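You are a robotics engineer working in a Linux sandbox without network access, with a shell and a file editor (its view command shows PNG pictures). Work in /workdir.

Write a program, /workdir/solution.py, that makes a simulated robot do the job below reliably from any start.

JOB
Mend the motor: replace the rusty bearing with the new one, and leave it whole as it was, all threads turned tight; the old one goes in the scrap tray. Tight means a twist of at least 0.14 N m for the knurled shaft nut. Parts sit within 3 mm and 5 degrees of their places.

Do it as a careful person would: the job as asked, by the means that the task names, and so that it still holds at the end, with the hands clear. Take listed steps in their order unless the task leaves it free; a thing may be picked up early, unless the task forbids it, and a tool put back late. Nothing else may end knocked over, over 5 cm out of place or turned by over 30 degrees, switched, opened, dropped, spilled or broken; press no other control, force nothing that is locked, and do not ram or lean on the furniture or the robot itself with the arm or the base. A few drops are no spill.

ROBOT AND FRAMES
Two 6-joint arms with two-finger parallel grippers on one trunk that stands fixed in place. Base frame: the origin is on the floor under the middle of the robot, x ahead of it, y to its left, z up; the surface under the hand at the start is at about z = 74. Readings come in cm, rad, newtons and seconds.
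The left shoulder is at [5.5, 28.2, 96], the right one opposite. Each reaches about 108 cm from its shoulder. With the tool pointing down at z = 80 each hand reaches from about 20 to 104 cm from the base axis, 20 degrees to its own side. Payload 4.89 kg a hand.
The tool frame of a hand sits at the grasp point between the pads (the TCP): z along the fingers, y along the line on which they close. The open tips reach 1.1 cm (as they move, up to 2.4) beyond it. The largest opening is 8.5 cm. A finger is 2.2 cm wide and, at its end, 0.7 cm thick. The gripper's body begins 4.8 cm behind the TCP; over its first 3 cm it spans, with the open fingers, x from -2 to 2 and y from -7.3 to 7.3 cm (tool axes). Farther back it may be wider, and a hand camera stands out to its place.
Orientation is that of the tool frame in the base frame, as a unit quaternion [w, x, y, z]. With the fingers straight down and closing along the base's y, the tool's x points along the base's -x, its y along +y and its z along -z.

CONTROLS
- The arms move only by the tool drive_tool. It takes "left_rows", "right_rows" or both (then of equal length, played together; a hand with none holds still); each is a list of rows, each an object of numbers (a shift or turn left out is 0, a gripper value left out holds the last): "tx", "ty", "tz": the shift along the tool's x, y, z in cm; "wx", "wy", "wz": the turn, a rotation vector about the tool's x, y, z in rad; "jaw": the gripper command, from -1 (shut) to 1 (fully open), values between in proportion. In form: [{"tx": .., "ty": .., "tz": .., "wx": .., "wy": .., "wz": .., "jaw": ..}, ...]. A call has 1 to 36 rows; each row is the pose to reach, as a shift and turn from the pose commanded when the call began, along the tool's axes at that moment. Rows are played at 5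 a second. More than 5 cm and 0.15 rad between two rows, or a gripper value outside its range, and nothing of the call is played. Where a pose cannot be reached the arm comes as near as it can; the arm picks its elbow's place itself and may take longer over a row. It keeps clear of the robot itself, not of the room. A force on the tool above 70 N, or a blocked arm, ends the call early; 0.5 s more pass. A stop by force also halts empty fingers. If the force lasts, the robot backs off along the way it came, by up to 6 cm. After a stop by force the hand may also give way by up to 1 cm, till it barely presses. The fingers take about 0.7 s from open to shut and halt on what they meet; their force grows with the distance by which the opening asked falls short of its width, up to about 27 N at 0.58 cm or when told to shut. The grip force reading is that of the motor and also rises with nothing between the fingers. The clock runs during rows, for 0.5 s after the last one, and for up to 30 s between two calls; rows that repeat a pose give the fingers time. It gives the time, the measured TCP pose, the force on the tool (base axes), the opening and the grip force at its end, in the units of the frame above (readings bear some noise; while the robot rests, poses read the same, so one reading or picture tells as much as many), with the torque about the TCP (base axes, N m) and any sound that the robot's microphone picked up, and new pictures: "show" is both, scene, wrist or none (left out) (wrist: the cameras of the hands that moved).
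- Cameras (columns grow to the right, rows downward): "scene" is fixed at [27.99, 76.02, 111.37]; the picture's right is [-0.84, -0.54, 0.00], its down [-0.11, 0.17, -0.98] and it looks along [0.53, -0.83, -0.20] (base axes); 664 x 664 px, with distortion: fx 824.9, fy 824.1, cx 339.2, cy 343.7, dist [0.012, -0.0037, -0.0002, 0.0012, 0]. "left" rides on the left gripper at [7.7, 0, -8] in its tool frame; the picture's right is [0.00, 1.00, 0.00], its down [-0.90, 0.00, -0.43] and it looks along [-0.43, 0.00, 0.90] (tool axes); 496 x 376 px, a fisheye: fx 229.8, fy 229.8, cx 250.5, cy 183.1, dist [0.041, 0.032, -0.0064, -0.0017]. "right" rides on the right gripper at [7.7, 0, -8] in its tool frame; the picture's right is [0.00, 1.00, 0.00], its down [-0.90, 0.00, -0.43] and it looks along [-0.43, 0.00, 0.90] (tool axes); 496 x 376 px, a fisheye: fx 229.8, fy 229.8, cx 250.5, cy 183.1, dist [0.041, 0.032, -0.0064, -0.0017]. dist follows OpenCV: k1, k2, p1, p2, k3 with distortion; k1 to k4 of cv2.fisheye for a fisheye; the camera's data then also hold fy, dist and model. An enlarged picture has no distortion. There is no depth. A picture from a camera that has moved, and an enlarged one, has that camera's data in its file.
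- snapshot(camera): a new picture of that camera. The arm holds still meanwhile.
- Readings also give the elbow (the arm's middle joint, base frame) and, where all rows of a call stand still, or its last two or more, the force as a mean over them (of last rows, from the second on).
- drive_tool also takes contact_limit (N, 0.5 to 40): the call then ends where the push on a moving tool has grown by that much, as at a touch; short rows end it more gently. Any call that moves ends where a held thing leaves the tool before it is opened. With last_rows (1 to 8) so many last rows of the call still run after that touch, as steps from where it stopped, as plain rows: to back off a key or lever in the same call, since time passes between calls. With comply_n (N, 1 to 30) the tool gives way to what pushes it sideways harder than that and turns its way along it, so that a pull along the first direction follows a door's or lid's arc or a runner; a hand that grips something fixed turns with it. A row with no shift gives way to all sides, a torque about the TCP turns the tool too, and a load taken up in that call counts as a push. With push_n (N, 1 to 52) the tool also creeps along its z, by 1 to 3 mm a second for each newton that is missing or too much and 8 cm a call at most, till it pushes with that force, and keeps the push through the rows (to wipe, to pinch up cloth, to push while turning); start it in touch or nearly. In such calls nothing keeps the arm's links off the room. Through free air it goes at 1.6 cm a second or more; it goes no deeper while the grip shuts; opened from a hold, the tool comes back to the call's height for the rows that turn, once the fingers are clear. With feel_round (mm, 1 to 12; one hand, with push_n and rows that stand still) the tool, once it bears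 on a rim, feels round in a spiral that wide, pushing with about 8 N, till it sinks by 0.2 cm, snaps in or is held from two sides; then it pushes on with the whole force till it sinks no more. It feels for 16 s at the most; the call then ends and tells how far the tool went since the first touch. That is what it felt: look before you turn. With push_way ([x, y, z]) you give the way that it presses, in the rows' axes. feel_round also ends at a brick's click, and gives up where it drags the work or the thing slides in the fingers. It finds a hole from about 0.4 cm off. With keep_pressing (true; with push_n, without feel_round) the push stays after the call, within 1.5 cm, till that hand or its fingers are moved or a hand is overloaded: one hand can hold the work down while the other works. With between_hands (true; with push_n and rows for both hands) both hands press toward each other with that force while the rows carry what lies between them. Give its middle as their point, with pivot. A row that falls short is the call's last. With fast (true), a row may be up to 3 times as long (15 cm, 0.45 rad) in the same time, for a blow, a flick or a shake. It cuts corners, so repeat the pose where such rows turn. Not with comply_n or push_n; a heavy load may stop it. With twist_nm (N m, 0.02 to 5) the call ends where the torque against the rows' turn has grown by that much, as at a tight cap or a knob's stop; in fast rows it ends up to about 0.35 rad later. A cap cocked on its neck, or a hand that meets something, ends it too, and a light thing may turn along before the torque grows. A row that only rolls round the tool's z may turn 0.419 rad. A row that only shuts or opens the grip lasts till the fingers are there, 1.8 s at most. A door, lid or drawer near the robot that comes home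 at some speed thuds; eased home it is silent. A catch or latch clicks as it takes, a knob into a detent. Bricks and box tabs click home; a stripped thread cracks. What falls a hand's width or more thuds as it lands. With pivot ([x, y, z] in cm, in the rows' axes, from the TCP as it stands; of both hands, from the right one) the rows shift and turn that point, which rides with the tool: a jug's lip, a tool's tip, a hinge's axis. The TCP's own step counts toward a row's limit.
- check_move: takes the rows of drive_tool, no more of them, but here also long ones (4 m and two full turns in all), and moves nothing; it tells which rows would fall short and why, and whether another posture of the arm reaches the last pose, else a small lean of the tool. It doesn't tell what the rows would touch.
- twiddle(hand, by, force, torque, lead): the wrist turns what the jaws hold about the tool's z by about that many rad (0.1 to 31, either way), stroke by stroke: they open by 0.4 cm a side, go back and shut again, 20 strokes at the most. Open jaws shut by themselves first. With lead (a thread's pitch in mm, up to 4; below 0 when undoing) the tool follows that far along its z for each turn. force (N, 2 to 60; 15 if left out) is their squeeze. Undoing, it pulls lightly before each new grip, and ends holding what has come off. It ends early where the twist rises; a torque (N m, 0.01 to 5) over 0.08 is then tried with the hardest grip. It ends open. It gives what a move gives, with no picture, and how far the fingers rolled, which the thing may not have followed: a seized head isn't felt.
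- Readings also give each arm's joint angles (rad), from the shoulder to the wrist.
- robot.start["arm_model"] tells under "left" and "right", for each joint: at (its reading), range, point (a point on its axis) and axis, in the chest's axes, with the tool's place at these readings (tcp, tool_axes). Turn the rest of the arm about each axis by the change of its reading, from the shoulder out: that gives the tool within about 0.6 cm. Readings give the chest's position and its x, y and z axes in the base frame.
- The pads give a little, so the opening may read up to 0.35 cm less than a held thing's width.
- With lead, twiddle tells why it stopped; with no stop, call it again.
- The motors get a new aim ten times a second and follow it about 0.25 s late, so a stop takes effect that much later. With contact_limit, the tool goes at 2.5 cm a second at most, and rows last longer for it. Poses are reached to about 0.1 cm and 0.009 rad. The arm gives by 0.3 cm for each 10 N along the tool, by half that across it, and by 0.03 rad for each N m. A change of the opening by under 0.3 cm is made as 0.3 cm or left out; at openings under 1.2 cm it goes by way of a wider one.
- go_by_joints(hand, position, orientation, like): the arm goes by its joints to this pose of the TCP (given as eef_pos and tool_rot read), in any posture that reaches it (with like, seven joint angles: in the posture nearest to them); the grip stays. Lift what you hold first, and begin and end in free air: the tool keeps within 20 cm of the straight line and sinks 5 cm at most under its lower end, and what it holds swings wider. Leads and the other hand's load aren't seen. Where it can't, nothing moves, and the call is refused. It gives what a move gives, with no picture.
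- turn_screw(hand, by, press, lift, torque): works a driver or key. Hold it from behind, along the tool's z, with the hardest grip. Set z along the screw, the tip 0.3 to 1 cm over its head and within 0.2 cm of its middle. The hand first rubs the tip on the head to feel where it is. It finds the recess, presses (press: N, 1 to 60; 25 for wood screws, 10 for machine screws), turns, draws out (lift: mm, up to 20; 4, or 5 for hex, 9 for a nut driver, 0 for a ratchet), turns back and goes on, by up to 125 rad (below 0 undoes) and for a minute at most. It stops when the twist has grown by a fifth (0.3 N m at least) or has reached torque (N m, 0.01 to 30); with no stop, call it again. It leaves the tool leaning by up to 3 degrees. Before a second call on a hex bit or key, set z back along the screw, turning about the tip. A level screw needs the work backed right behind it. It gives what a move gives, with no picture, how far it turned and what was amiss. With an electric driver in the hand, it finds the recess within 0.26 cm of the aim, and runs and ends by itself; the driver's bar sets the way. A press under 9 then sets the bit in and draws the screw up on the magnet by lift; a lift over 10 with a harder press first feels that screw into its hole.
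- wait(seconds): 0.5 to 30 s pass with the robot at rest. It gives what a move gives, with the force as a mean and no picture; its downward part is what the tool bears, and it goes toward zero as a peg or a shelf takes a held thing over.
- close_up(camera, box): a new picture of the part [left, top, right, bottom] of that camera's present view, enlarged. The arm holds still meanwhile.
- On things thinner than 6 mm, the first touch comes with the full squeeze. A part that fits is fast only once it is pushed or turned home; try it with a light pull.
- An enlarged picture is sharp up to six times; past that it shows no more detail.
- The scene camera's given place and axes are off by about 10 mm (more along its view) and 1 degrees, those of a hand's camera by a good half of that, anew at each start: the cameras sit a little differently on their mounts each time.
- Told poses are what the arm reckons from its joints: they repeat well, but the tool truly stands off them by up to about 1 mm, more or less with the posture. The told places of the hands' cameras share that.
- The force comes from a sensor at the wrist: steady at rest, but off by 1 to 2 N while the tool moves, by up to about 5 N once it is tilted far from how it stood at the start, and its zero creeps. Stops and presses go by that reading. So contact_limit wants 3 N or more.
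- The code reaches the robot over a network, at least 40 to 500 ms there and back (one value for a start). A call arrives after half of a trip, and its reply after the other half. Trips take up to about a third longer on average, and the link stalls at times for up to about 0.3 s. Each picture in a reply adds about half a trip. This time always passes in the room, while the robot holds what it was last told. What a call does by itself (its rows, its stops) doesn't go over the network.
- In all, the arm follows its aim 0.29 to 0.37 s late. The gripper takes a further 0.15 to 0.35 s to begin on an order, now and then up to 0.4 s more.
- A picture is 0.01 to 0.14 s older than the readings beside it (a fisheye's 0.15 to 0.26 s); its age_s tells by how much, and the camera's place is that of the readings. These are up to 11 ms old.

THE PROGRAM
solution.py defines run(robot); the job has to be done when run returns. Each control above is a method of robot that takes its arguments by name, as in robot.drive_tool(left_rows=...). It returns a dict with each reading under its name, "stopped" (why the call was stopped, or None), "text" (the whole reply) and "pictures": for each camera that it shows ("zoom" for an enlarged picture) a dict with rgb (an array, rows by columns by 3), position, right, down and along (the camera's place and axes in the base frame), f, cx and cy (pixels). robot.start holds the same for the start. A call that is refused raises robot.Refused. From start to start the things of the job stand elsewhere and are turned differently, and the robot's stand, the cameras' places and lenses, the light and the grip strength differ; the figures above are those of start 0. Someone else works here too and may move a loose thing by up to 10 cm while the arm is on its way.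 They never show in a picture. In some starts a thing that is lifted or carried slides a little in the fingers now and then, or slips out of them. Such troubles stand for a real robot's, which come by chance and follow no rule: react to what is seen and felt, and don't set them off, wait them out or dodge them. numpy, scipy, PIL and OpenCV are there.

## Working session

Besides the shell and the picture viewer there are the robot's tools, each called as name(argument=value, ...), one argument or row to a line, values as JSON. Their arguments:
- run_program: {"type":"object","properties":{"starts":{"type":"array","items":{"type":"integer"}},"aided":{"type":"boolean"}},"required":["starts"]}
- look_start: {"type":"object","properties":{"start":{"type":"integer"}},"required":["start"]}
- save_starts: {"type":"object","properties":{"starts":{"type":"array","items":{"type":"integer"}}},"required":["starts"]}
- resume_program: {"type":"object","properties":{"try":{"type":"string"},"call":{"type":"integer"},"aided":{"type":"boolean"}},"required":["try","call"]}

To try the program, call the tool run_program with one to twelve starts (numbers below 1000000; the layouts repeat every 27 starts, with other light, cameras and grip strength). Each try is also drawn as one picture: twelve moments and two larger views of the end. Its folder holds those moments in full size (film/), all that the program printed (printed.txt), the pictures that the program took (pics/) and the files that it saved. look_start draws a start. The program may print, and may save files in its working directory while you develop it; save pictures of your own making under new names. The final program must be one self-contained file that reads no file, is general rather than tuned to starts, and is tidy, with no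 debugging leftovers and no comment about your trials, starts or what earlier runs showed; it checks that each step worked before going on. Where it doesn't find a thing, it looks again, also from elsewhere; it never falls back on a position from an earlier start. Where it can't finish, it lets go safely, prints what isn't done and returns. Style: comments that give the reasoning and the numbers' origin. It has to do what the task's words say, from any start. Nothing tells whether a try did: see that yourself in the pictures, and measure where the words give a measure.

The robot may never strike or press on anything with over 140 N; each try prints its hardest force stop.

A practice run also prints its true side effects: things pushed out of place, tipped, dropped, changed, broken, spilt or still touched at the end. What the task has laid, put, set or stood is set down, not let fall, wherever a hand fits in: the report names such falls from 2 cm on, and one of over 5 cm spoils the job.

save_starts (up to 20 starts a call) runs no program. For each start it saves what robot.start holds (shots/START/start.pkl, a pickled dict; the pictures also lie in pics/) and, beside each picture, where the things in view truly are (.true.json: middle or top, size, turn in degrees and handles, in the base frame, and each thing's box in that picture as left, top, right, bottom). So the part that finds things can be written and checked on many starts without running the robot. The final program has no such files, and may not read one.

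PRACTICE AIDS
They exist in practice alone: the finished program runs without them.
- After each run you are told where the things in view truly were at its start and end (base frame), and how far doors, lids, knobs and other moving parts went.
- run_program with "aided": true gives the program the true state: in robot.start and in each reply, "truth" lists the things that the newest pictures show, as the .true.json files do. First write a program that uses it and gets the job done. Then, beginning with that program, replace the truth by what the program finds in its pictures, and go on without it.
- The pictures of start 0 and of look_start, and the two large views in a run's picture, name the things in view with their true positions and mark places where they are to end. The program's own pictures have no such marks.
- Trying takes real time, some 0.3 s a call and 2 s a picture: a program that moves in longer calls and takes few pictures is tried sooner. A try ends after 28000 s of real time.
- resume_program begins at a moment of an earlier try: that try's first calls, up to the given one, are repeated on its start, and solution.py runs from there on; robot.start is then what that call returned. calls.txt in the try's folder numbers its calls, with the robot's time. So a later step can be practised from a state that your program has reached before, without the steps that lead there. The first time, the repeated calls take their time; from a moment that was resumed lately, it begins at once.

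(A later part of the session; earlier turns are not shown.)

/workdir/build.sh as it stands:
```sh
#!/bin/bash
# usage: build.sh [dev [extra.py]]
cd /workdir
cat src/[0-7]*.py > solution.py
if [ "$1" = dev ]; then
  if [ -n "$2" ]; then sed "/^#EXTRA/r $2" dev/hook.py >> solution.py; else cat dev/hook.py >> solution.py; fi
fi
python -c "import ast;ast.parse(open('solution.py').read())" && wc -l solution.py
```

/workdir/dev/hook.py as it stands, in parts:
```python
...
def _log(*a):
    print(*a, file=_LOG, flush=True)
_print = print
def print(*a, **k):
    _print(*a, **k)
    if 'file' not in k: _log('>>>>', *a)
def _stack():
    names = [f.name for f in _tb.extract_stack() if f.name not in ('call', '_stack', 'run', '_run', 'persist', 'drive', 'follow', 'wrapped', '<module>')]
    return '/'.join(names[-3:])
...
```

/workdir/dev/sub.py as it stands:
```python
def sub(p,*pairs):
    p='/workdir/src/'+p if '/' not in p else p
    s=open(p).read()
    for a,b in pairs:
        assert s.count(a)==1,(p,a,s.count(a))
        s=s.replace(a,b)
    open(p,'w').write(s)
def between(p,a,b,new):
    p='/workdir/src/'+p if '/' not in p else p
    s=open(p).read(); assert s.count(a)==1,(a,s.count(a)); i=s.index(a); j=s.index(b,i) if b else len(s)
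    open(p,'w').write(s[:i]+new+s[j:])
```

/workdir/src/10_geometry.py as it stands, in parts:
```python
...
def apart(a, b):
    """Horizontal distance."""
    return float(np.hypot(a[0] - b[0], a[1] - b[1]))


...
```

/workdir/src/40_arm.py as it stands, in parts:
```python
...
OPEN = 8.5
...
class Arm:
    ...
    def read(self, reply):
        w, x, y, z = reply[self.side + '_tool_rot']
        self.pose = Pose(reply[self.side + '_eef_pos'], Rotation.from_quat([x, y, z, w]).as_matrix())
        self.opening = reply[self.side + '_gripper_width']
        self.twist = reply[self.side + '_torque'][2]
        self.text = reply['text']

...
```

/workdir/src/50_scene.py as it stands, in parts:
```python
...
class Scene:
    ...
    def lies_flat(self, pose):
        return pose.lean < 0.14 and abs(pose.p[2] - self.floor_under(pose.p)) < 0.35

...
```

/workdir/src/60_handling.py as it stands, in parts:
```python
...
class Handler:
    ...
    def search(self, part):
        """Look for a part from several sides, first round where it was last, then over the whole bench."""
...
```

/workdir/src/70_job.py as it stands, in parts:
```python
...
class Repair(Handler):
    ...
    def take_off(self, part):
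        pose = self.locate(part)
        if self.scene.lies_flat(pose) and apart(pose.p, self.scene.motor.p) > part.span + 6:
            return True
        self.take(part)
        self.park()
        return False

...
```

run_program(
  starts=[100,101,102,103,104,105,106,107],
  aided=true,
)

```text
start 100: the program ran to its end; ended at 576 s after 274 calls; force stops 0; side effects: none; picture: runs/015_start100/film.png
truly, at the start (base frame, cm): new bearing middle [77.3, -12.8, 74.5], turned -14.0 degrees; motor bell middle [80.5, 2.5, 80.0], turned -90.0 degrees; long propeller middle [80.5, 2.5, 82.4], turned -90.0 degrees; knurled shaft nut middle [80.5, 2.5, 83.7], turned -90.0 degrees; spinner cap middle [80.5, 2.5, 85.6], turned -90.0 degrees; mend scrap top [80.5, -27.5, 74.4], turned -90.0 degrees; round cell middle [64.5, -51.5, 78.1], turned 90.0 degrees; round cell middle [69.5, -51.5, 78.1], turned 90.0 degrees; round cell middle [64.5, -56.5, 78.1], turned 90.0 degrees; round cell middle [69.5, -56.5, 78.1], turned 90.0 degrees; scrap tray middle [80.5, -27.5, 75.4], turned -90.0 degrees; round cell middle [64.5, -61.5, 78.1], turned 90.0 degrees; cell holder middle [67.0, -59.0, 75.1], turned -90.0 degrees; round cell middle [69.5, -61.5, 78.1], turned 90.0 degrees
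truly, at the end (base frame, cm): new bearing middle [77.3, -12.8, 74.5], turned -14.0 degrees; motor bell middle [80.5, 2.5, 80.0], turned -90.0 degrees; long propeller middle [70.1, 2.5, 74.6], turned -90.0 degrees; knurled shaft nut middle [76.1, 13.0, 74.7], turned -112.0 degrees; spinner cap middle [74.5, -6.5, 75.1], turned -90.0 degrees; mend scrap top [80.5, -27.5, 74.4], turned -90.0 degrees; round cell middle [64.5, -51.5, 78.1], turned 90.0 degrees; round cell middle [64.5, -56.5, 78.1], turned 90.0 degrees; round cell middle [69.5, -51.5, 78.1], turned 90.0 degrees; round cell middle [64.5, -61.5, 78.1], turned 90.0 degrees; round cell middle [69.5, -56.5, 78.1], turned 90.0 degrees; red tape gun middle [59.9, 62.2, 76.9], turned 5.0 degrees; cell holder middle [67.0, -59.0, 75.1], turned -90.0 degrees; round cell middle [69.5, -61.5, 78.1], turned 90.0 degrees; round cell middle [64.5, -66.5, 78.1], turned 90.0 degrees; round cell middle [69.5, -66.5, 78.1], turned 90.0 degrees
Done: find the motor, the new bearing and the tray
Done: take off the spinner cap
Done: take off the shaft nut
Giving up: it would not go. Not done: take off the propeller; take off the motor bell; put the rusty bearing in the tray; put on the new bearing; put on the motor bell; put on the propeller; put on the shaft nut; put on the spinner cap; set the propeller as it was
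calls 274 clock 575.7 real 699

start 101: the program ran to its end; ended at 758 s after 339 calls; force stops 0; side effects: none; picture: runs/015_start101/film.png
truly, at the start (base frame, cm): new bearing middle [81.1, -23.8, 74.5], turned -72.0 degrees; motor bell middle [85.5, 2.5, 80.0], turned -90.0 degrees; long propeller middle [85.5, 2.5, 82.4], turned -90.0 degrees; knurled shaft nut middle [85.5, 2.5, 83.7], turned -90.0 degrees; spinner cap middle [85.5, 2.5, 85.6], turned -90.0 degrees; mend scrap top [81.5, -9.7, 74.4], turned -106.0 degrees; round cell middle [69.5, -51.5, 78.1], turned 90.0 degrees; round cell middle [74.5, -51.5, 78.1], turned 90.0 degrees; round cell middle [69.5, -56.5, 78.1], turned 90.0 degrees; round cell middle [74.5, -56.5, 78.1], turned 90.0 degrees; round cell middle [69.5, -61.5, 78.1], turned 90.0 degrees
truly, at the end (base frame, cm): new bearing middle [85.5, 2.5, 80.7], turned -67.0 degrees; motor bell middle [85.5, 2.5, 80.0], turned -90.0 degrees; long propeller middle [85.5, 2.5, 82.4], turned -90.0 degrees; knurled shaft nut middle [85.5, 2.5, 83.7], turned -114.0 degrees; spinner cap middle [85.5, 2.5, 85.6], turned -91.0 degrees; rusty bearing middle [82.0, -10.0, 74.9], turned -90.0 degrees; mend scrap top [81.5, -9.7, 74.4], turned -106.0 degrees; round cell middle [69.5, -51.5, 78.1], turned 90.0 degrees; round cell middle [69.5, -56.5, 78.1], turned 90.0 degrees; round cell middle [74.5, -51.5, 78.1], turned 90.0 degrees; round cell middle [69.5, -61.5, 78.1], turned 90.0 degrees; red tape gun middle [64.9, 62.2, 76.9], turned 5.0 degrees; round cell middle [74.5, -56.5, 78.1], turned 90.0 degrees; cell holder middle [72.0, -59.0, 75.1], turned -90.0 degrees; round cell middle [74.5, -61.5, 78.1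], turned 90.0 degrees; round cell middle [69.5, -66.5, 78.1], turned 90.0 degrees
Done: find the motor, the new bearing and the tray
Done: take off the spinner cap
Done: take off the shaft nut
Done: take off the propeller
Done: take off the motor bell
Done: put the rusty bearing in the tray
Done: put on the new bearing
Done: put on the motor bell
Done: put on the propeller
Done: put on the shaft nut
Done: put on the spinner cap
Done: set the propeller as it was
calls 339 clock 757.5 real 875

start 102: the program ran to its end; ended at 714 s after 325 calls; force stops 0; side effects: none; picture: runs/015_start102/film.png
truly, at the start (base frame, cm): new bearing middle [70.1, 7.9, 74.5], turned -167.0 degrees; motor bell middle [80.5, 7.5, 80.0], turned -90.0 degrees; long propeller middle [80.5, 7.5, 82.4], turned -90.0 degrees; knurled shaft nut middle [80.5, 7.5, 83.7], turned -90.0 degrees; spinner cap middle [80.5, 7.5, 85.6], turned -90.0 degrees; mend scrap top [80.2, -11.8, 74.4], turned 154.0 degrees; round cell middle [64.5, -46.5, 78.1], turned 90.0 degrees; round cell middle [69.5, -46.5, 78.1], turned 90.0 degrees; round cell middle [64.5, -51.5, 78.1], turned 90.0 degrees; round cell middle [69.5, -51.5, 78.1], turned 90.0 degrees
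truly, at the end (base frame, cm): motor bell middle [80.5, 7.5, 80.0], turned -90.0 degrees; long propeller middle [80.5, 7.5, 82.4], turned -90.0 degrees; knurled shaft nut middle [80.5, 7.5, 83.7], turned -114.0 degrees; spinner cap middle [80.5, 7.5, 85.6], turned -64.0 degrees; rusty bearing middle [80.3, -11.5, 74.9], turned -90.0 degrees; mend scrap top [80.2, -11.8, 74.4], turned 154.0 degrees; round cell middle [64.5, -46.5, 78.1], turned 90.0 degrees; round cell middle [64.5, -51.5, 78.1], turned 90.0 degrees; round cell middle [69.5, -46.5, 78.1], turned 90.0 degrees; round cell middle [64.5, -56.5, 78.1], turned 90.0 degrees; round cell middle [69.5, -51.5, 78.1], turned 90.0 degrees; round cell middle [69.5, -56.5, 78.1], turned 90.0 degrees; round cell middle [64.5, -61.5, 78.1], turned 90.0 degrees; cell holder middle [67.0, -54.0, 75.1], turned -90.0 degrees; red tape gun middle [59.9, 67.2, 76.9], turned 5.0 degrees; link frame middle [80.5, -54.0, 74.8], turned -90.0 degrees
Done: find the motor, the new bearing and the tray
Done: take off the spinner cap
Done: take off the shaft nut
Done: take off the propeller
Done: take off the motor bell
Done: put the rusty bearing in the tray
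Done: put on the new bearing
Done: put on the motor bell
Done: put on the propeller
Done: put on the shaft nut
Looking for the spinner cap.
Done: put on the spinner cap
Done: set the propeller as it was
calls 325 clock 714.2 real 801

start 103: the program ran to its end; ended at 867 s after 413 calls; force stops 0; side effects: none; picture: runs/015_start103/film.png
truly, at the start (base frame, cm): new bearing middle [76.8, 6.5, 74.5], turned -135.0 degrees; motor bell middle [90.5, 17.5, 80.0], turned -90.0 degrees; long propeller middle [90.5, 17.5, 82.4], turned -90.0 degrees; knurled shaft nut middle [90.5, 17.5, 83.7], turned -90.0 degrees; spinner cap middle [90.5, 17.5, 85.6], turned -90.0 degrees; mend scrap top [78.1, -6.9, 74.4], turned 83.0 degrees; round cell middle [74.5, -36.5, 78.1], turned 90.0 degrees; scrap tray middle [78.1, -6.9, 75.4], turned 83.0 degrees
truly, at the end (base frame, cm): new bearing middle [90.5, 17.5, 80.7], turned -136.0 degrees; motor bell middle [90.5, 17.5, 80.0], turned -90.0 degrees; long propeller middle [90.5, 17.5, 82.4], turned -90.0 degrees; knurled shaft nut middle [90.5, 17.5, 83.7], turned -114.0 degrees; spinner cap middle [90.5, 17.5, 85.6], turned -90.0 degrees; rusty bearing middle [79.1, -6.0, 74.9], turned -90.0 degrees; mend scrap top [78.1, -6.9, 74.4], turned 83.0 degrees; round cell middle [74.5, -41.5, 78.1], turned 90.0 degrees; round cell middle [74.5, -46.5, 78.1], turned 90.0 degrees; round cell middle [74.5, -36.5, 78.1], turned 90.0 degrees; round cell middle [74.5, -51.5, 78.1], turned 90.0 degrees; round cell middle [79.5, -41.5, 78.1], turned 90.0 degrees; round cell middle [79.5, -46.5, 78.1], turned 90.0 degrees; round cell middle [79.5, -36.5, 78.1], turned 90.0 degrees; cell holder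 middle [77.0, -44.0, 75.1], turned -90.0 degrees; round cell middle [79.5, -51.5, 78.1], turned 90.0 degrees
Done: find the motor, the new bearing and the tray
Done: take off the spinner cap
Done: take off the shaft nut
Trying again: the propeller slipped out of the fingers.
Looking for the propeller.
Done: take off the propeller
Done: take off the motor bell
Done: put the rusty bearing in the tray
Done: put on the new bearing
Done: put on the motor bell
Done: put on the propeller
Done: put on the shaft nut
Done: put on the spinner cap
Done: set the propeller as it was
calls 413 clock 867.3 real 1010

start 104: the program ran to its end; ended at 618 s after 275 calls; force stops 0; side effects: none; picture: runs/015_start104/film.png
truly, at the start (base frame, cm): new bearing middle [83.7, 12.9, 74.5], turned -38.0 degrees; motor bell middle [85.5, 22.5, 80.0], turned -90.0 degrees; long propeller middle [85.5, 22.5, 82.4], turned -90.0 degrees; knurled shaft nut middle [85.5, 22.5, 83.7], turned -90.0 degrees; spinner cap middle [85.5, 22.5, 85.6], turned -90.0 degrees; mend scrap top [75.3, -0.5, 74.4], turned 53.0 degrees; round cell middle [69.5, -31.5, 78.1], turned 90.0 degrees; round cell middle [69.5, -36.5, 78.1], turned 90.0 degrees; round cell middle [74.5, -31.5, 78.1], turned 90.0 degrees; round cell middle [74.5, -36.5, 78.1], turned 90.0 degrees; round cell middle [69.5, -41.5, 78.1], turned 90.0 degrees; scrap tray middle [75.3, -0.5, 75.4], turned 53.0 degrees; cell holder middle [72.0, -39.0, 75.1], turned -90.0 degrees; round cell middle [74.5, -41.5, 78.1], turned 90.0 degrees
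truly, at the end (base frame, cm): new bearing middle [83.7, 12.9, 74.5], turned -38.0 degrees; motor bell middle [85.5, 22.5, 80.0], turned -90.0 degrees; long propeller middle [75.0, 27.0, 74.6], turned -100.0 degrees; knurled shaft nut middle [78.1, 15.0, 74.7], turned -112.0 degrees; spinner cap middle [81.0, 33.0, 75.1], turned -90.0 degrees; mend scrap top [75.3, -0.5, 74.4], turned 53.0 degrees; round cell middle [69.5, -41.5, 78.1], turned 90.0 degrees; round cell middle [69.5, -46.5, 78.1], turned 90.0 degrees; round cell middle [69.5, -36.5, 78.1], turned 90.0 degrees; round cell middle [69.5, -31.5, 78.1], turned 90.0 degrees; round cell middle [74.5, -41.5, 78.1], turned 90.0 degrees; round cell middle [74.5, -46.5, 78.1], turned 90.0 degrees; round cell middle [74.5, -36.5, 78.1], turned 90.0 degrees; cell holder middle [72.0, -39.0, 75.1], turned -90.0 degrees; round cell middle [74.5, -31.5, 78.1], turned 90.0 degrees
Done: find the motor, the new bearing and the tray
Done: take off the spinner cap
Done: take off the shaft nut
Giving up: it would not go. Not done: take off the propeller; take off the motor bell; put the rusty bearing in the tray; put on the new bearing; put on the motor bell; put on the propeller; put on the shaft nut; put on the spinner cap; set the propeller as it was
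calls 275 clock 617.6 real 718

start 105: the program ran to its end; ended at 604 s after 275 calls; force stops 0; side effects: none; picture: runs/015_start105/film.png
truly, at the start (base frame, cm): new bearing middle [85.7, -2.8, 74.5], turned -35.0 degrees; motor bell middle [80.5, 12.5, 80.0], turned -90.0 degrees; long propeller middle [80.5, 12.5, 82.4], turned -90.0 degrees; knurled shaft nut middle [80.5, 12.5, 83.7], turned -90.0 degrees; spinner cap middle [80.5, 12.5, 85.6], turned -90.0 degrees; mend scrap top [73.5, -9.8, 74.4], turned -114.0 degrees; scrap tray middle [73.5, -9.8, 75.4], turned -114.0 degrees; motor leaflet middle [99.8, 10.8, 88.2], turned -91.0 degrees; round cell middle [64.5, -41.5, 78.1], turned 90.0 degrees; round cell middle [69.5, -41.5, 78.1], turned 90.0 degrees
truly, at the end (base frame, cm): new bearing middle [85.7, -2.8, 74.5], turned -35.0 degrees; motor bell middle [80.5, 12.5, 80.0], turned -90.0 degrees; long propeller middle [70.1, 12.5, 74.6], turned -90.0 degrees; knurled shaft nut middle [76.0, 2.0, 74.7], turned -112.0 degrees; spinner cap middle [74.4, 21.6, 75.1], turned -90.0 degrees; mend scrap top [73.5, -9.8, 74.4], turned -114.0 degrees; round cell middle [64.5, -41.5, 78.1], turned 90.0 degrees; round cell middle [64.5, -46.5, 78.1], turned 90.0 degrees; round cell middle [64.5, -51.5, 78.1], turned 90.0 degrees; round cell middle [69.5, -41.5, 78.1], turned 90.0 degrees; round cell middle [69.5, -46.5, 78.1], turned 90.0 degrees; round cell middle [64.5, -56.5, 78.1], turned 90.0 degrees; round cell middle [69.5, -51.5, 78.1], turned 90.0 degrees; cell holder middle [67.0, -49.0, 75.1], turned -90.0 degrees; round cell middle [69.5, -56.5, 78.1], turned 90.0 degrees; link frame middle [80.5, -49.0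, 74.8], turned -90.0 degrees
Done: find the motor, the new bearing and the tray
Done: take off the spinner cap
Done: take off the shaft nut
Giving up: it would not go. Not done: take off the propeller; take off the motor bell; put the rusty bearing in the tray; put on the new bearing; put on the motor bell; put on the propeller; put on the shaft nut; put on the spinner cap; set the propeller as it was
calls 275 clock 603.6 real 692

start 106: the program ran to its end; ended at 620 s after 276 calls; force stops 0; side effects: none; picture: runs/015_start106/film.png
truly, at the start (base frame, cm): new bearing middle [73.8, 6.0, 74.5], turned 41.0 degrees; motor bell middle [80.5, 17.5, 80.0], turned -90.0 degrees; long propeller middle [80.5, 17.5, 82.4], turned -90.0 degrees; knurled shaft nut middle [80.5, 17.5, 83.7], turned -90.0 degrees; spinner cap middle [80.5, 17.5, 85.6], turned -90.0 degrees; mend scrap top [80.5, -12.5, 74.4], turned -90.0 degrees; round cell middle [64.5, -36.5, 78.1], turned 90.0 degrees; round cell middle [69.5, -36.5, 78.1], turned 90.0 degrees; round cell middle [64.5, -41.5, 78.1], turned 90.0 degrees; scrap tray middle [80.5, -12.5, 75.4], turned -90.0 degrees; round cell middle [69.5, -41.5, 78.1], turned 90.0 degrees; round cell middle [64.5, -46.5, 78.1], turned 90.0 degrees; cell holder middle [67.0, -44.0, 75.1], turned -90.0 degrees; round cell middle [69.5, -46.5, 78.1], turned 90.0 degrees; round cell middle [64.5, -51.5, 78.1], turned 90.0 degrees; round cell middle [69.5, -51.5, 78.1], turned 90.0 degrees
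truly, at the end (base frame, cm): new bearing middle [73.8, 6.0, 74.5], turned 41.0 degrees; motor bell middle [80.5, 17.5, 80.0], turned -90.0 degrees; long propeller middle [71.5, 23.5, 74.6], turned -85.0 degrees; knurled shaft nut middle [84.9, 7.0, 74.7], turned -112.0 degrees; spinner cap middle [76.1, 28.0, 75.1], turned -90.0 degrees; mend scrap top [80.5, -12.5, 74.4], turned -90.0 degrees; round cell middle [64.5, -41.5, 78.1], turned 90.0 degrees; round cell middle [64.5, -46.5, 78.1], turned 90.0 degrees; round cell middle [64.5, -36.5, 78.1], turned 90.0 degrees; round cell middle [64.5, -51.5, 78.1], turned 90.0 degrees; round cell middle [69.5, -41.5, 78.1], turned 90.0 degrees; round cell middle [69.5, -46.5, 78.1], turned 90.0 degrees; round cell middle [69.5, -36.5, 78.1], turned 90.0 degrees; cell holder middle [67.0, -44.0, 75.1], turned -90.0 degrees; round cell middle [69.5, -51.5, 78.1], turned 90.0 degrees; link frame middle [80.5, -44.0, 74.8], turned -90.0 degrees
Done: find the motor, the new bearing and the tray
Done: take off the spinner cap
Done: take off the shaft nut
Giving up: it would not go. Not done: take off the propeller; take off the motor bell; put the rusty bearing in the tray; put on the new bearing; put on the motor bell; put on the propeller; put on the shaft nut; put on the spinner cap; set the propeller as it was
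calls 276 clock 620.2 real 699

start 107: the program ran to its end; ended at 564 s after 276 calls; force stops 0; side effects: none; picture: runs/015_start107/film.png
truly, at the start (base frame, cm): new bearing middle [63.0, -3.3, 74.5], turned 103.0 degrees; motor bell middle [75.5, 2.5, 80.0], turned -90.0 degrees; long propeller middle [75.5, 2.5, 82.4], turned -90.0 degrees; knurled shaft nut middle [75.5, 2.5, 83.7], turned -90.0 degrees; spinner cap middle [75.5, 2.5, 85.6], turned -90.0 degrees; mend scrap top [75.5, -27.5, 74.4], turned -90.0 degrees; round cell middle [59.5, -51.5, 78.1], turned 90.0 degrees; motor leaflet middle [89.4, 8.9, 88.2], turned -86.0 degrees; round cell middle [64.5, -51.5, 78.1], turned 90.0 degrees; scrap tray middle [75.5, -27.5, 75.4], turned -90.0 degrees; round cell middle [59.5, -56.5, 78.1], turned 90.0 degrees
truly, at the end (base frame, cm): new bearing middle [63.0, -3.3, 74.5], turned 103.0 degrees; motor bell middle [75.5, 2.5, 80.0], turned -90.0 degrees; long propeller middle [64.9, 7.0, 74.6], turned -71.0 degrees; knurled shaft nut middle [71.0, -8.0, 74.7], turned -113.0 degrees; spinner cap middle [70.9, 13.0, 75.1], turned -90.0 degrees; mend scrap top [75.5, -27.5, 74.4], turned -90.0 degrees; round cell middle [59.5, -51.5, 78.1], turned 90.0 degrees; round cell middle [59.5, -56.5, 78.1], turned 90.0 degrees; round cell middle [64.5, -51.5, 78.1], turned 90.0 degrees; round cell middle [64.5, -56.5, 78.1], turned 90.0 degrees; round cell middle [59.5, -61.5, 78.1], turned 90.0 degrees; round cell middle [64.5, -61.5, 78.1], turned 90.0 degrees; cell holder middle [62.0, -59.0, 75.1], turned -90.0 degrees; round cell middle [59.5, -66.5, 78.1], turned 90.0 degrees; round cell middle [64.5, -66.5,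 78.1], turned 90.0 degrees; scrap tray middle [75.5, -27.5, 75.4], turned -90.0 degrees
Done: find the motor, the new bearing and the tray
Done: take off the spinner cap
Done: take off the shaft nut
Giving up: it would not go. Not done: take off the propeller; take off the motor bell; put the rusty bearing in the tray; put on the new bearing; put on the motor bell; put on the propeller; put on the shaft nut; put on the spinner cap; set the propeller as it was
calls 276 clock 564.1 real 689
```

```bash
cd /workdir/dev; python - <<'E'
from sub import *
sub('70_job.py',
('''        if self.scene.lies_flat(pose) and apart(pose.p, self.scene.motor.p) > part.span + 6:
''','''        if self.scene.lies_flat(pose) and apart(pose.p, self.scene.motor.p) > part.radius + 8:
'''))
E
cat > summ.py <<'E'
import sys,re,glob,numpy as np
for d in sorted(sum([glob.glob(f'/workdir/runs/{a}*') for a in sys.argv[1:]],[])):
    L=open(d+'/log.txt').read().split('\n'); q={}; err={}; last=None; notes=[]; slow=0; fm=0
    for l in L:
        m=re.match(r'\s+fit (.*) n(\d+) q([\d.]+)',l)
        if m: last=(last or [])+[float(m[3])]
        m=re.match(r'\s+# (inspect|check_load|calibrate) ([\d.]+)s (.*)',l)
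        if m:
            slow=max(slow,float(m[2]))
            e=re.search(r'ERR \[(.*?)\]',l); 
            if e:
                e=np.array(e[1].split(),float); err.setdefault(m[1],[]).append(e)
                if np.abs(e).max()>0.25: notes.append(l.strip()[:170])
            elif 'None' in l or 'False' in l: notes.append(l.strip()[:170])
            if last: q.setdefault(m[1],[]).append(max(last))
        if l.startswith('   #') or re.match(r'\d',l): last=None
        m=re.search(r' f\[(.*?)\]',l)
        if m: fm=max(fm,np.abs(np.array(m[1].split(),float)).max())
        if 'REACH' in l or 'thud' in l or 'crack' in l or ('>>>>' in l and 'Done' not in l): notes.append(l[:170])
    tw=[float(m[1]) for l in L for m in [re.search(r'screw_down/roll  n1 .* t([-\d.]+) ',l)] if m]
    print(d.split('/')[-1],' '.join(f'{k[:4]}: q{min(q.get(k,[9])):.2f} e{np.abs(v).max(0)}' for k,v in err.items()),f'cpu{slow} f{fm:.0f} tw{tw[-1:]}',[l.split()[-1][:5] for l in L if '# feel_bench' in l],'snap' if any('snap' in l and 'HEARD' in l for l in L) else '')
    for n in notes[:14]: print('    ',n)
E
python summ.py 015; grep -h "find_leaflet" ../runs/015*/log.txt | cut -c1-150
```

```text
015_start100 cali: q0.90 e[0.02 0.03 0.06] insp: q0.74 e[0.08 0.13 0.06] chec: q0.77 e[0.1  0.06 0.06] cpu1.5 f4 tw[] ['74.00'] 
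     >>>> Giving up: it would not go. Not done: take off the propeller; take off the motor bell; put the rusty bearing in the tray; put on the new bearing; put on the motor be
015_start101 cali: q0.85 e[0.04 0.03 0.03] insp: q0.69 e[0.06 0.05 0.11] chec: q0.74 e[0.07 0.08 0.14] cpu4.6 f8 tw[0.35] ['73.96'] snap
015_start102 cali: q0.90 e[0.04 0.09 0.02] insp: q0.05 e[0.07 0.13 0.13] chec: q0.75 e[0.08 0.15 0.15] cpu4.7 f4 tw[0.35] ['73.92'] snap
     # inspect 1.2s spinner cap None true [70.9, 9.5, 75.1] tilt 0
     >>>> Looking for the spinner cap.
015_start103 cali: q0.83 e[0.03 0.11 0.12] insp: q0.66 e[0.07 0.18 0.16] chec: q0.72 e[0.09 0.13 0.15] cpu4.6 f9 tw[0.3] ['74.06'] snap
     >>>> Trying again: the propeller slipped out of the fingers.
     >>>> Looking for the propeller.
015_start104 cali: q0.90 e[0. 0. 0.] insp: q0.72 e[0.12 0.08 0.05] chec: q0.76 e[0.08 0.11 0.13] cpu1.5 f5 tw[] ['73.95'] 
     >>>> Giving up: it would not go. Not done: take off the propeller; take off the motor bell; put the rusty bearing in the tray; put on the new bearing; put on the motor be
015_start105 cali: q0.90 e[0.02 0.07 0.04] insp: q0.71 e[0.09 0.1  0.06] chec: q0.77 e[0.05 0.12 0.09] cpu1.5 f5 tw[] ['73.99'] 
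     >>>> Giving up: it would not go. Not done: take off the propeller; take off the motor bell; put the rusty bearing in the tray; put on the new bearing; put on the motor be
015_start106 cali: q0.90 e[0.03 0.11 0.02] insp: q0.73 e[0.11 0.18 0.15] chec: q0.74 e[0.12 0.12 0.16] cpu1.5 f6 tw[] ['73.93'] 
     >>>> Giving up: it would not go. Not done: take off the propeller; take off the motor bell; put the rusty bearing in the tray; put on the new bearing; put on the motor be
015_start107 cali: q0.79 e[0.05 0.05 0.02] insp: q0.69 e[0.11 0.1  0.07] chec: q0.76 e[0.09 0.13 0.08] cpu1.5 f6 tw[] ['73.96'] 
     >>>> Giving up: it would not go. Not done: take off the propeller; take off the motor bell; put the rusty bearing in the tray; put on the new bearing; put on the motor be
   # find_leaflet 0.0s (array([90.55, 12.  ,  0.  ]), -6) true [([98.1, 12.2, 88.2], -95.0)]
   # find_leaflet 0.0s (array([90.37, 12.72,  0.  ]), -5) true []
   # find_leaflet 0.0s (array([94.42,  1.43,  0.  ]), -3) true [([102.5, 2.3, 88.2], -93.0)]
   # find_leaflet 0.0s (array([94.97,  1.96,  0.  ]), -3) true [([102.5, 2.3, 88.2], -93.0)]
   # find_leaflet 0.0s (array([92.5,  6.5,  0. ]), 0) true [([100.8, 7.9, 88.2], -90.0)]
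   # find_leaflet 0.0s (array([93.06,  8.34,  0.  ]), -1) true []
   # find_leaflet 0.0s (array([96.51,  9.06,  0.  ]), -3) true [([104.2, 10.2, 88.2], -94.0)]
   # find_leaflet 0.0s (array([96.39,  9.89,  0.  ]), -5) true [([104.2, 10.2, 88.2], -94.0)]
   # find_leaflet 0.0s (array([96.56, 19.74,  0.  ]), 1) true [([104.4, 20.2, 88.2], -90.0)]
   # find_leaflet 0.0s (array([96.5, 19.5,  0. ]), 0) true [([104.4, 20.2, 88.2], -90.0)]
   # find_leaflet 0.0s (array([91.96, 10.26,  0.  ]), -1) true [([99.8, 10.8, 88.2], -91.0)]
   # find_leaflet 0.0s (array([91.98, 11.11,  0.  ]), -2) true [([99.8, 10.8, 88.2], -91.0)]
   # find_leaflet 0.0s (array([92.37, 14.  ,  0.  ]), -2) true [([99.6, 14.5, 88.2], -92.0)]
   # find_leaflet 0.0s (array([91.84, 13.93,  0.  ]), -2) true []
   # find_leaflet 0.0s (array([81.69,  7.91,  0.  ]), 3) true [([89.4, 8.9, 88.2], -86.0)]
   # find_leaflet 0.0s (array([81.64,  7.93,  0.  ]), 3) true [([89.4, 8.9, 88.2], -86.0)]
```

```bash
cd /workdir; cat > dev/lg.sh <<'E'
#!/bin/bash
# lg.sh run frompattern [count]
sed -n "/$2/,\$p" /workdir/runs/$1/log.txt | grep -v -E "close_up close_up|snapshot snapshot|regrip|look_at/(travel|grip)|# learn" | sed -e 's/stopped in row/STOP/; s/([a-z]* hand): //; s/the force on the tool chan.*//; s/contact_limit/cl/; s/a\[[-0. ]*\]//; s/f\[[-0. ]*\]//; s/_run_code\///; s/  */ /g; s/np.float64//g' | cut -c1-${4:-170} | head -${3:-60}
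E
chmod +x dev/lg.sh; dev/lg.sh 015_start103 "Done: take off the shaft nut" 75; echo; dev/lg.sh 015_start103 "Done: put on the spinner" 30
```

```text
>>>> Done: take off the shaft nut
 fit propeller n53 q0.73 [90.45 17.38 82.46] lean 0
 # inspect 0.9s propeller mid [90.45 17.38 82.46] lean 0 yaw 89.9 ERR [-0.05 -0.12 0.06] ttilt 0 tyaw -90.0
121 [229] l take/reach_shaft/grip n1 p[90.5 17.3 92.1] f[-0. -0. 1.] t0.01 w4.0 g0.1 
122 [233] l take/reach_shaft/travel n16 p[90.44 17.39 88.98] a[-1.58 0. -0. ] f[-0. 0. 1.] t0.0 w4.0 g0.1 
123 [236] l take_off/take/reach_shaft n3 {'cl': 5} p[90.46 17.39 84.41] a[-1.57 0. -0. ] f[-0. -0. 1.] t0.02 w4.0 g0.0 
124 [237] l take/close_on/grip n1 p[90.46 17.38 84.42] a[-1.57 0. -0. ] f[-0. 0. 1.] t0.01 w2.6 g32.1 
125 [240] l take_off/take/shift n3 {'cl': 35} p[90.45 17.37 88.53] a[-1.57 0. -0. ] f[-1. -0. 0.] t-0.03 w2.6 g31.6 
 # plan_rest 0.1s [81.47 23.39 76.63] [-1.5 0. 0. ]
126 [243] l park/set_down/travel n10 p[81.55 23.45 81.12] a[-1.51 -0. -0. ] f[-0. -0. 1.] t0.0 w2.6 g31.5 
 fit propeller n19 q0.80 [81.48 23.52 79.21] lean 1
 # check_load 0.7s True held [ 0.09 -0.07 2.51] mid [81.48 23.52 79.21] lean 1 yaw 93.5 ERR [-0.02 0.02 0.11] ttilt 0 tyaw -86.0
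128 [246] l park/set_down/lower n3 {'cl': 5} p[81.5 23.42 77.07] a[-1.51 -0. -0. ] f[ 0. -0. 1.] t0.01 w2.6 g31.7 
129 [248] l park/set_down/lower n14 {'cl': 3} p[81.53 23.43 76.62] a[-1.51 -0. -0. ] f[-0. 0. 2.] t0.01 w2.6 g32.1 STOP 8 
130 [250] l set_down/release/grip n1 p[81.53 23.42 76.62] a[-1.51 -0. -0. ] f[ 0. -0. 1.] t0.0 w3.8 g0.0 
 fit propeller n53 q0.73 [81.42 23.41 74.76] lean 0
 # inspect 1.4s propeller mid [81.46 23.42 74.67] lean 0 yaw 93.6 ERR [-0.04 -0.08 0.07] ttilt 0 tyaw -86.0
 # plan_grasp 0.0s [81.46 23.42 76.67] [-1.51 0. 0. ] ((2.6), (4.0))
134 [261] l take/pick/travel n16 p[81.5 23.42 81.15] a[-1.51 0. 0. ] f[-1. 0. 1.] t0.0 w4.08 g0.1 
135 [264] l take_off/take/pick n3 {'cl': 5} p[81.47 23.41 76.66] a[-1.51 0. -0. ] f[-0. -0. 1.] t0.0 w4.08 g0.1 
136 [265] l pick/close_on/grip n1 p[81.47 23.41 76.65] a[-1.51 0. -0. ] f[-0. -0. 1.] t-0.01 w2.6 g30.9 
 # plan_rest 0.1s [81.47 23.38 76.66] [-1.5 0. 0. ]
137 [267] l park/set_down/travel n4 p[81.47 23.4 81.21] a[-1.5 0. 0. ] f[-0. -1. 0.] t-0.02 w2.6 g31.7 
 fit propeller n19 q0.79 [81.41 23.46 79.24] lean 1
 # check_load 0.7s True held [ 0.06 -0.06 2.57] mid [81.41 23.46 79.24] lean 1 yaw 94.0 ERR [ 0.01 -0.04 0.14] ttilt 1 tyaw -86.0
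139 [270] l park/set_down/lower n3 {'cl': 5} p[81.49 23.38 77.14] a[-1.5 0. 0. ] f[-0. 0. 1.] t0.0 w2.6 g31.4 
140 [272] l park/set_down/lower n14 {'cl': 3} p[81.49 23.39 76.67] a[-1.5 0. 0. ] f[-0. -0. 1.] t0.0 w2.6 g31.9 STOP 8 
141 [274] l set_down/release/grip n1 p[81.49 23.39 76.67] a[-1.5 0. 0. ] t-0.01 w3.8 g0.0 
 fit propeller n53 q0.73 [81.36 23.37 74.78] lean 0
 # inspect 1.4s propeller mid [81.42 23.37 74.67] lean 0 yaw 94.1 ERR [ 0.02 -0.13 0.07] ttilt 0 tyaw -86.0
 # plan_grasp 0.0s [81.42 23.37 76.67] [-1.5 0. 0. ] ((2.6), (4.0))
145 [285] l take/pick/travel n16 p[81.38 23.41 81.19] a[-1.5 0. 0. ] f[-0. -0. 1.] t0.0 w4.08 g0.1 
146 [288] l take_off/take/pick n3 {'cl': 5} p[81.42 23.4 76.66] a[-1.5 0. 0. ] f[-0. -0. 1.] t0.01 w4.08 g0.0 
147 [290] l pick/close_on/grip n1 p[81.42 23.39 76.68] a[-1.5 0. -0. ] f[-1. -0. 1.] t0.01 w2.6 g31.7 
 # plan_rest 0.1s [81.46 23.42 76.69] [-1.5 0. 0. ]
148 [291] l park/set_down/travel n4 p[81.46 23.42 81.11] a[-1.5 -0.01 0.01] t-0.02 w2.6 g31.9 
 fit propeller n19 q0.80 [81.41 23.47 79.14] lean 2
 # check_load 0.7s True held [ 0.07 -0.05 2.57] mid [81.41 23.47 79.14] lean 2 yaw 94.0 ERR [ 0.01 -0.03 0.14] ttilt 1 tyaw -86.0
150 [295] l park/set_down/lower n3 {'cl': 5} p[81.47 23.43 77.22] a[-1.5 -0.01 0. ] f[-1. -0. 1.] t0.0 w2.6 g31.6 
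151 [297] l park/set_down/lower n15 {'cl': 3} p[81.48 23.41 76.69] a[-1.5 -0.01 0. ] f[-1. -1. 1.] t0.0 w2.6 g31.9 STOP 9 
152 [298] l set_down/release/grip n1 p[81.48 23.41 76.69] a[-1.5 -0.01 0. ] f[-0. -0. 1.] t-0.01 w3.8 g0.2 
 fit propeller n53 q0.74 [81.34 23.35 74.77] lean 0
 # inspect 1.5s propeller mid [81.39 23.35 74.67] lean 0 yaw 94.0 ERR [-0.01 -0.15 0.07] ttilt 0 tyaw -86.0
 # plan_grasp 0.0s [81.39 23.35 76.67] [-1.5 0. 0. ] ((2.6), (4.0))
156 [310] l take/pick/travel n16 p[81.37 23.36 81.13] a[-1.5 0. 0. ] f[-1. -0. 1.] t0.0 w4.08 g0.0 
157 [313] l take_off/take/pick n3 {'cl': 5} p[81.39 23.39 76.69] a[-1.5 -0. 0. ] f[-1. -1. 1.] t0.0 w4.08 g0.1 
158 [314] l pick/close_on/grip n1 p[81.39 23.39 76.71] a[-1.5 -0. 0. ] f[-1. -0. 1.] t0.0 w2.6 g32.0 
 # plan_rest 0.1s [81.46 23.42 76.72] [-1.5 0. 0. ]
159 [316] l park/set_down/travel n4 p[81.46 23.4 81.18] a[-1.5 -0. 0. ] f[-1. -0. 0.] t-0.03 w2.6 g32.1 
 fit propeller n19 q0.78 [81.43 23.42 79.15] lean 0
 # check_load 0.7s True held [ 0.03 -0.03 2.63] mid [81.43 23.42 79.15] lean 0 yaw 94.0 ERR [-0.07 -0.08 0.05] ttilt 1 tyaw -86.0
161 [319] l park/set_down/lower n3 {'cl': 5} p[81.5 23.41 77.24] a[-1.5 -0. -0.01] f[-0. -0. 1.] t0.02 w2.6 g31.9 
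162 [322] l park/set_down/lower n15 {'cl': 3} p[81.5 23.39 76.69] a[-1.5 -0. -0.01] f[-1. -0. 1.] t0.0 w2.6 g31.1 STOP 9 
163 [323] l set_down/release/grip n1 p[81.51 23.39 76.69] a[-1.5 -0.01 0. ] f[-1. -0. 1.] t-0.01 w3.8 g0.1 
 fit propeller n53 q0.73 [81.39 23.36 74.76] lean 0
 # inspect 1.5s propeller mid [81.44 23.37 74.67] lean 0 yaw 94.0 ERR [-0.06 -0.13 0.07] ttilt 0 tyaw -86.0
 # plan_grasp 0.0s [81.44 23.37 76.67] [-1.5 0. 0. ] ((2.6), (4.0))
167 [335] l take/pick/travel n16 p[81.44 23.37 81.15] a[-1.5 -0. 0. ] f[-1. -0. 1.] t0.0 w4.08 g0.2 
168 [337] l take_off/take/pick n3 {'cl': 5} p[81.45 23.35 76.7 ] a[-1.5 -0. 0. ] f[-0. -0. 1.] t0.0 w4.08 g0.1 
169 [339] l pick/close_on/grip n1 p[81.45 23.35 76.7 ] a[-1.5 -0. 0. ] f[-0. -0. 1.] t0.0 w2.6 g31.4 
 # plan_rest 0.1s [81.47 23.37 76.7 ] [-1.5 0. 0. ]
170 [340] l park/set_down/travel n4 p[81.43 23.35 81.18] a[-1.5 -0. 0. ] f[-1. -1. 0.] t-0.03 w2.6 g31.2 
 fit propeller n19 q0.82 [81.37 23.44 79.19] lean 1
 # check_load 0.6s True held [ 0.1 -0.05 2.59] mid [81.37 23.44 79.19] lean 1 yaw 94.0 ERR [-0.03 -0.06 0.09] ttilt 0 tyaw -86.0
172 [344] l park/set_down/lower n3 {'cl': 5} p[81.44 23.33 77.14] a[-1.5 -0. 0. ] f[-1. -0. 1.] t-0.01 w2.6 g31.8 
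173 [346] l park/set_down/lower n14 {'cl': 3} p[81.44 23.34 76.68] a[-1.5 -0. 0. ] f[-0. -0. 1.] t-0.01 w2.6 g32.2 STOP 9 
174 [347] l set_down/release/grip n1 p[81.44 23.34 76.67] a[-1.5 -0. 0. ] f[-0. -0. 1.] t-0.02 w3.8 g0.0 
 fit propeller n53 q0.71 [81.33 23.34 74.8 ] lean 0
 # inspect 1.5s propeller mid [81.39 23.35 74.67] lean 0 yaw 94.1 ERR [-0.01 -0.15 0.07] ttilt 0 tyaw -86.0
 # plan_grasp 0.0s [81.39 23.35 76.67] [-1.5 0. 0. ] ((2.6), (4.0))
178 [359] l take/pick/travel n16 p[81.35 23.36 81.19] a[-1.5 0. 0. ] f[-1. -0. 1.] t-0.01 w4.08 g0.2 
179 [362] l take_off/take/pick n3 {'cl': 5} p[81.39 23.35 76.67] a[-1.5 0. 0. ] f[-0. -0. 1.] t0.0 w4.08 g0.0 
180 [363] l pick/close_on/grip n1 p[81.4 23.35 76.69] a[-1.5 0. 0. ] f[-0. -0. 1.] t0.0 w2.6 g32.0 
 # plan_rest 0.1s [81.47 23.39 76.69] [-1.5 0. 0. ]
181 [365] l park/set_down/travel n4 p[81.48 23.39 81.14] a[-1.5 0. 0. ] f[-1. -1. 0.] t-0.02 w2.6 g31.7 

>>>> Done: put on the spinner cap
 fit propeller n53 q0.71 [90.43 17.38 82.44] lean 0
 # inspect 1.0s propeller mid [90.43 17.38 82.44] lean 0 yaw -90.5 ERR [-0.07 -0.12 0.04] ttilt 0 tyaw -90.0
>>>> Done: set the propeller as it was
413 [867] l clear_hands/withdraw/travel n24 p[ 50.07 42. 104.33] f[-0. -1. 1.] t0.01 w4.0 g0.1 
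```

```bash
cd /workdir; grep -n -B6 -A22 "slipped out" runs/015_start103/log.txt | grep -v -E "close_up close_up|snapshot snapshot|# learn" | cut -d- -f2- | cut -c1-200; grep -A3 -B3 "left the tool" runs/015_start103/calls.txt | cut -c1-300 | head
```

```text
   # plan_rest 0.0s [81.47 23.37 76.66] [-1.5  0.   0. ]
214 [438] l park/set_down/travel  n4  p[81.46 23.38 81.15] a[-1.5 -0.  -0. ] f[-0. -0.  0.] t-0.01 w2.6 g32.3 
      fit propeller n19 q0.79 [81.41 23.48 79.19] lean 1
   # check_load 0.7s True held [ 0.11 -0.06  2.56] mid [81.41 23.48 79.19] lean 1 yaw 94.0 ERR [ 0.01 -0.02  0.09] ttilt 0 tyaw -86.0
216 [440] l park/set_down/lower  n3 {'contact_limit': 5} p[81.48 23.38 79.39] a[-1.5 -0.  -0. ] f[-0. -0.  0.] t0.0 w1.48 g0.0 stopped in row 1 (left hand): the held thing left the tool; the comman
309:>>>> Trying again: the propeller slipped out of the fingers.
217 [441] l _run_module_as_main/_run_code/recover wait n0 {'seconds': 1} p[81.48 23.38 79.39] a[-1.5 -0.  -0. ] f[-0.  0.  1.] t-0.01 w1.48 g0.1 
218 [443] l _run_code/recover/grip  n1  p[81.48 23.38 79.39] a[-1.5 -0.  -0. ] f[-0.  0.  0.] t-0.01 w4.0 g0.0 
>>>> Looking for the propeller.
219 [446] l search/overview/travel  n15  p[78.53 23.36 93.08] a[0. 0. 0.] f[-0.  0. -0.] t-0.03 w4.0 g0.1 
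220 [448] l search/overview/grip  n1  p[78.51 23.4  93.08] a[-0.  0.  0.] f[-0.  0.  0.] t-0.01 w8.53 g0.0 
   # suspects 0.1s [[81.5, 23.5, 75.2], [81.5, 61.0, 75.2], [97.5, 24.5, 75.2], [72.0, 57.0, 75.2], [93.0, 3.0, 75.2], [83.5, 6.5, 75.2], [106.5, 31.5, 75.2], [104.5, 31.0, 75.2]]
      fit propeller n424 q0.70 [81.35 23.36 74.85] lean 1
223 [454] l inspect/look_at/travel  n6  p[81.37 23.39 84.4 ] a[ 0.07 -0.    0.  ] f[-0.  0.  1.] t-0.01 w8.53 g0.1 
      fit propeller n53 q0.72 [81.38 23.4  74.76] lean 0
   # inspect 1.3s propeller mid [81.43 23.4  74.67] lean 0 yaw -86.0 ERR [-0.07 -0.1   0.07] ttilt 0 tyaw -86.0
   # plan_grasp 0.0s [81.43 23.4  76.67] [-1.5  0.   0. ] (np.float64(2.6), np.float64(4.0))
225 [456] l take/pick/grip  n1  p[81.38 23.39 84.42] a[ 0.07 -0.    0.  ] f[-0.  0.  1.] t-0.01 w4.0 g0.0 
226 [460] l take/pick/travel  n16  p[81.39 23.38 81.17] a[-1.5  0.  -0. ] f[-0.  0.  1.] t-0.03 w4.0 g0.0 
227 [463] l take_off/take/pick  n3 {'contact_limit': 5} p[81.41 23.46 76.72] a[-1.5  0.  -0. ] f[-1.  0.  1.] t-0.01 w4.0 g0.1 
228 [465] l pick/close_on/grip  n1  p[81.41 23.46 76.75] a[-1.5  0.  -0. ] f[-0.  0.  1.] t-0.02 w2.6 g31.8 
   # plan_rest 0.1s [88.93 33.94 76.75] [-1.  0.  0.]
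229 [469] l park/set_down/travel  n15  p[88.95 33.96 81.17] a[-1.    0.    0.01] f[-1. -0.  1.] t-0.01 w2.6 g31.7 
```

```bash
cd /workdir; cat > dev/x_drop.py <<'E'
_drive = Arm.drive
_D = dict(rng=None, done={}, p=0.3, most=1)
def _drop_drive(self, rows, **options):
    if _D['rng'] is None: _D['rng'] = np.random.default_rng(int(self.lens['rgb'].sum()) + 7)
    rng, part, where = _D['rng'], self.load, _stack()
    if part is not None and 'travel' in where and len(rows) > 5 and _D['done'].get(part, 0) < _D['most'] and rng.random() < _D['p']:
        _D['done'][part] = _D['done'].get(part, 0) + 1
        k = int(rng.integers(0, len(rows) - 2))
        rows = [dict(r) for r in rows[:k + 3]]
        for r in rows[k:]: r['jaw'] = min(2 * (self.opening + 0.8) / OPEN - 1, 1)
        self.robot.drive_tool(**{self.side + '_rows': rows})
        _log('>>>> INJECTED DROP', part.name)
        return _drive(self, [{'jaw': 2 * self.asked / OPEN - 1}])
    return _drive(self, rows, **options)
Arm.drive = _drop_drive
E
sed -i "s/'wrapped', '<module>')/'wrapped', '<module>', '_run_code', '_run_module_as_main', '_drop_drive')/" dev/hook.py
python - <<'E'
p='/workdir/dev/hook.py'; s=open(p).read()
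s=s.replace("    _print(*a, **k)\n    if 'file'","    if 'file' in k or not str(a[0]).startswith(('Done', 'Looking')): _print(*a, **k)\n    if 'file'")
open(p,'w').write(s)
E
sed -i "s/p=0.3/p=0.5/" dev/x_drop.py; ./build.sh dev dev/x_drop.py
```

```text
1783 solution.py
```

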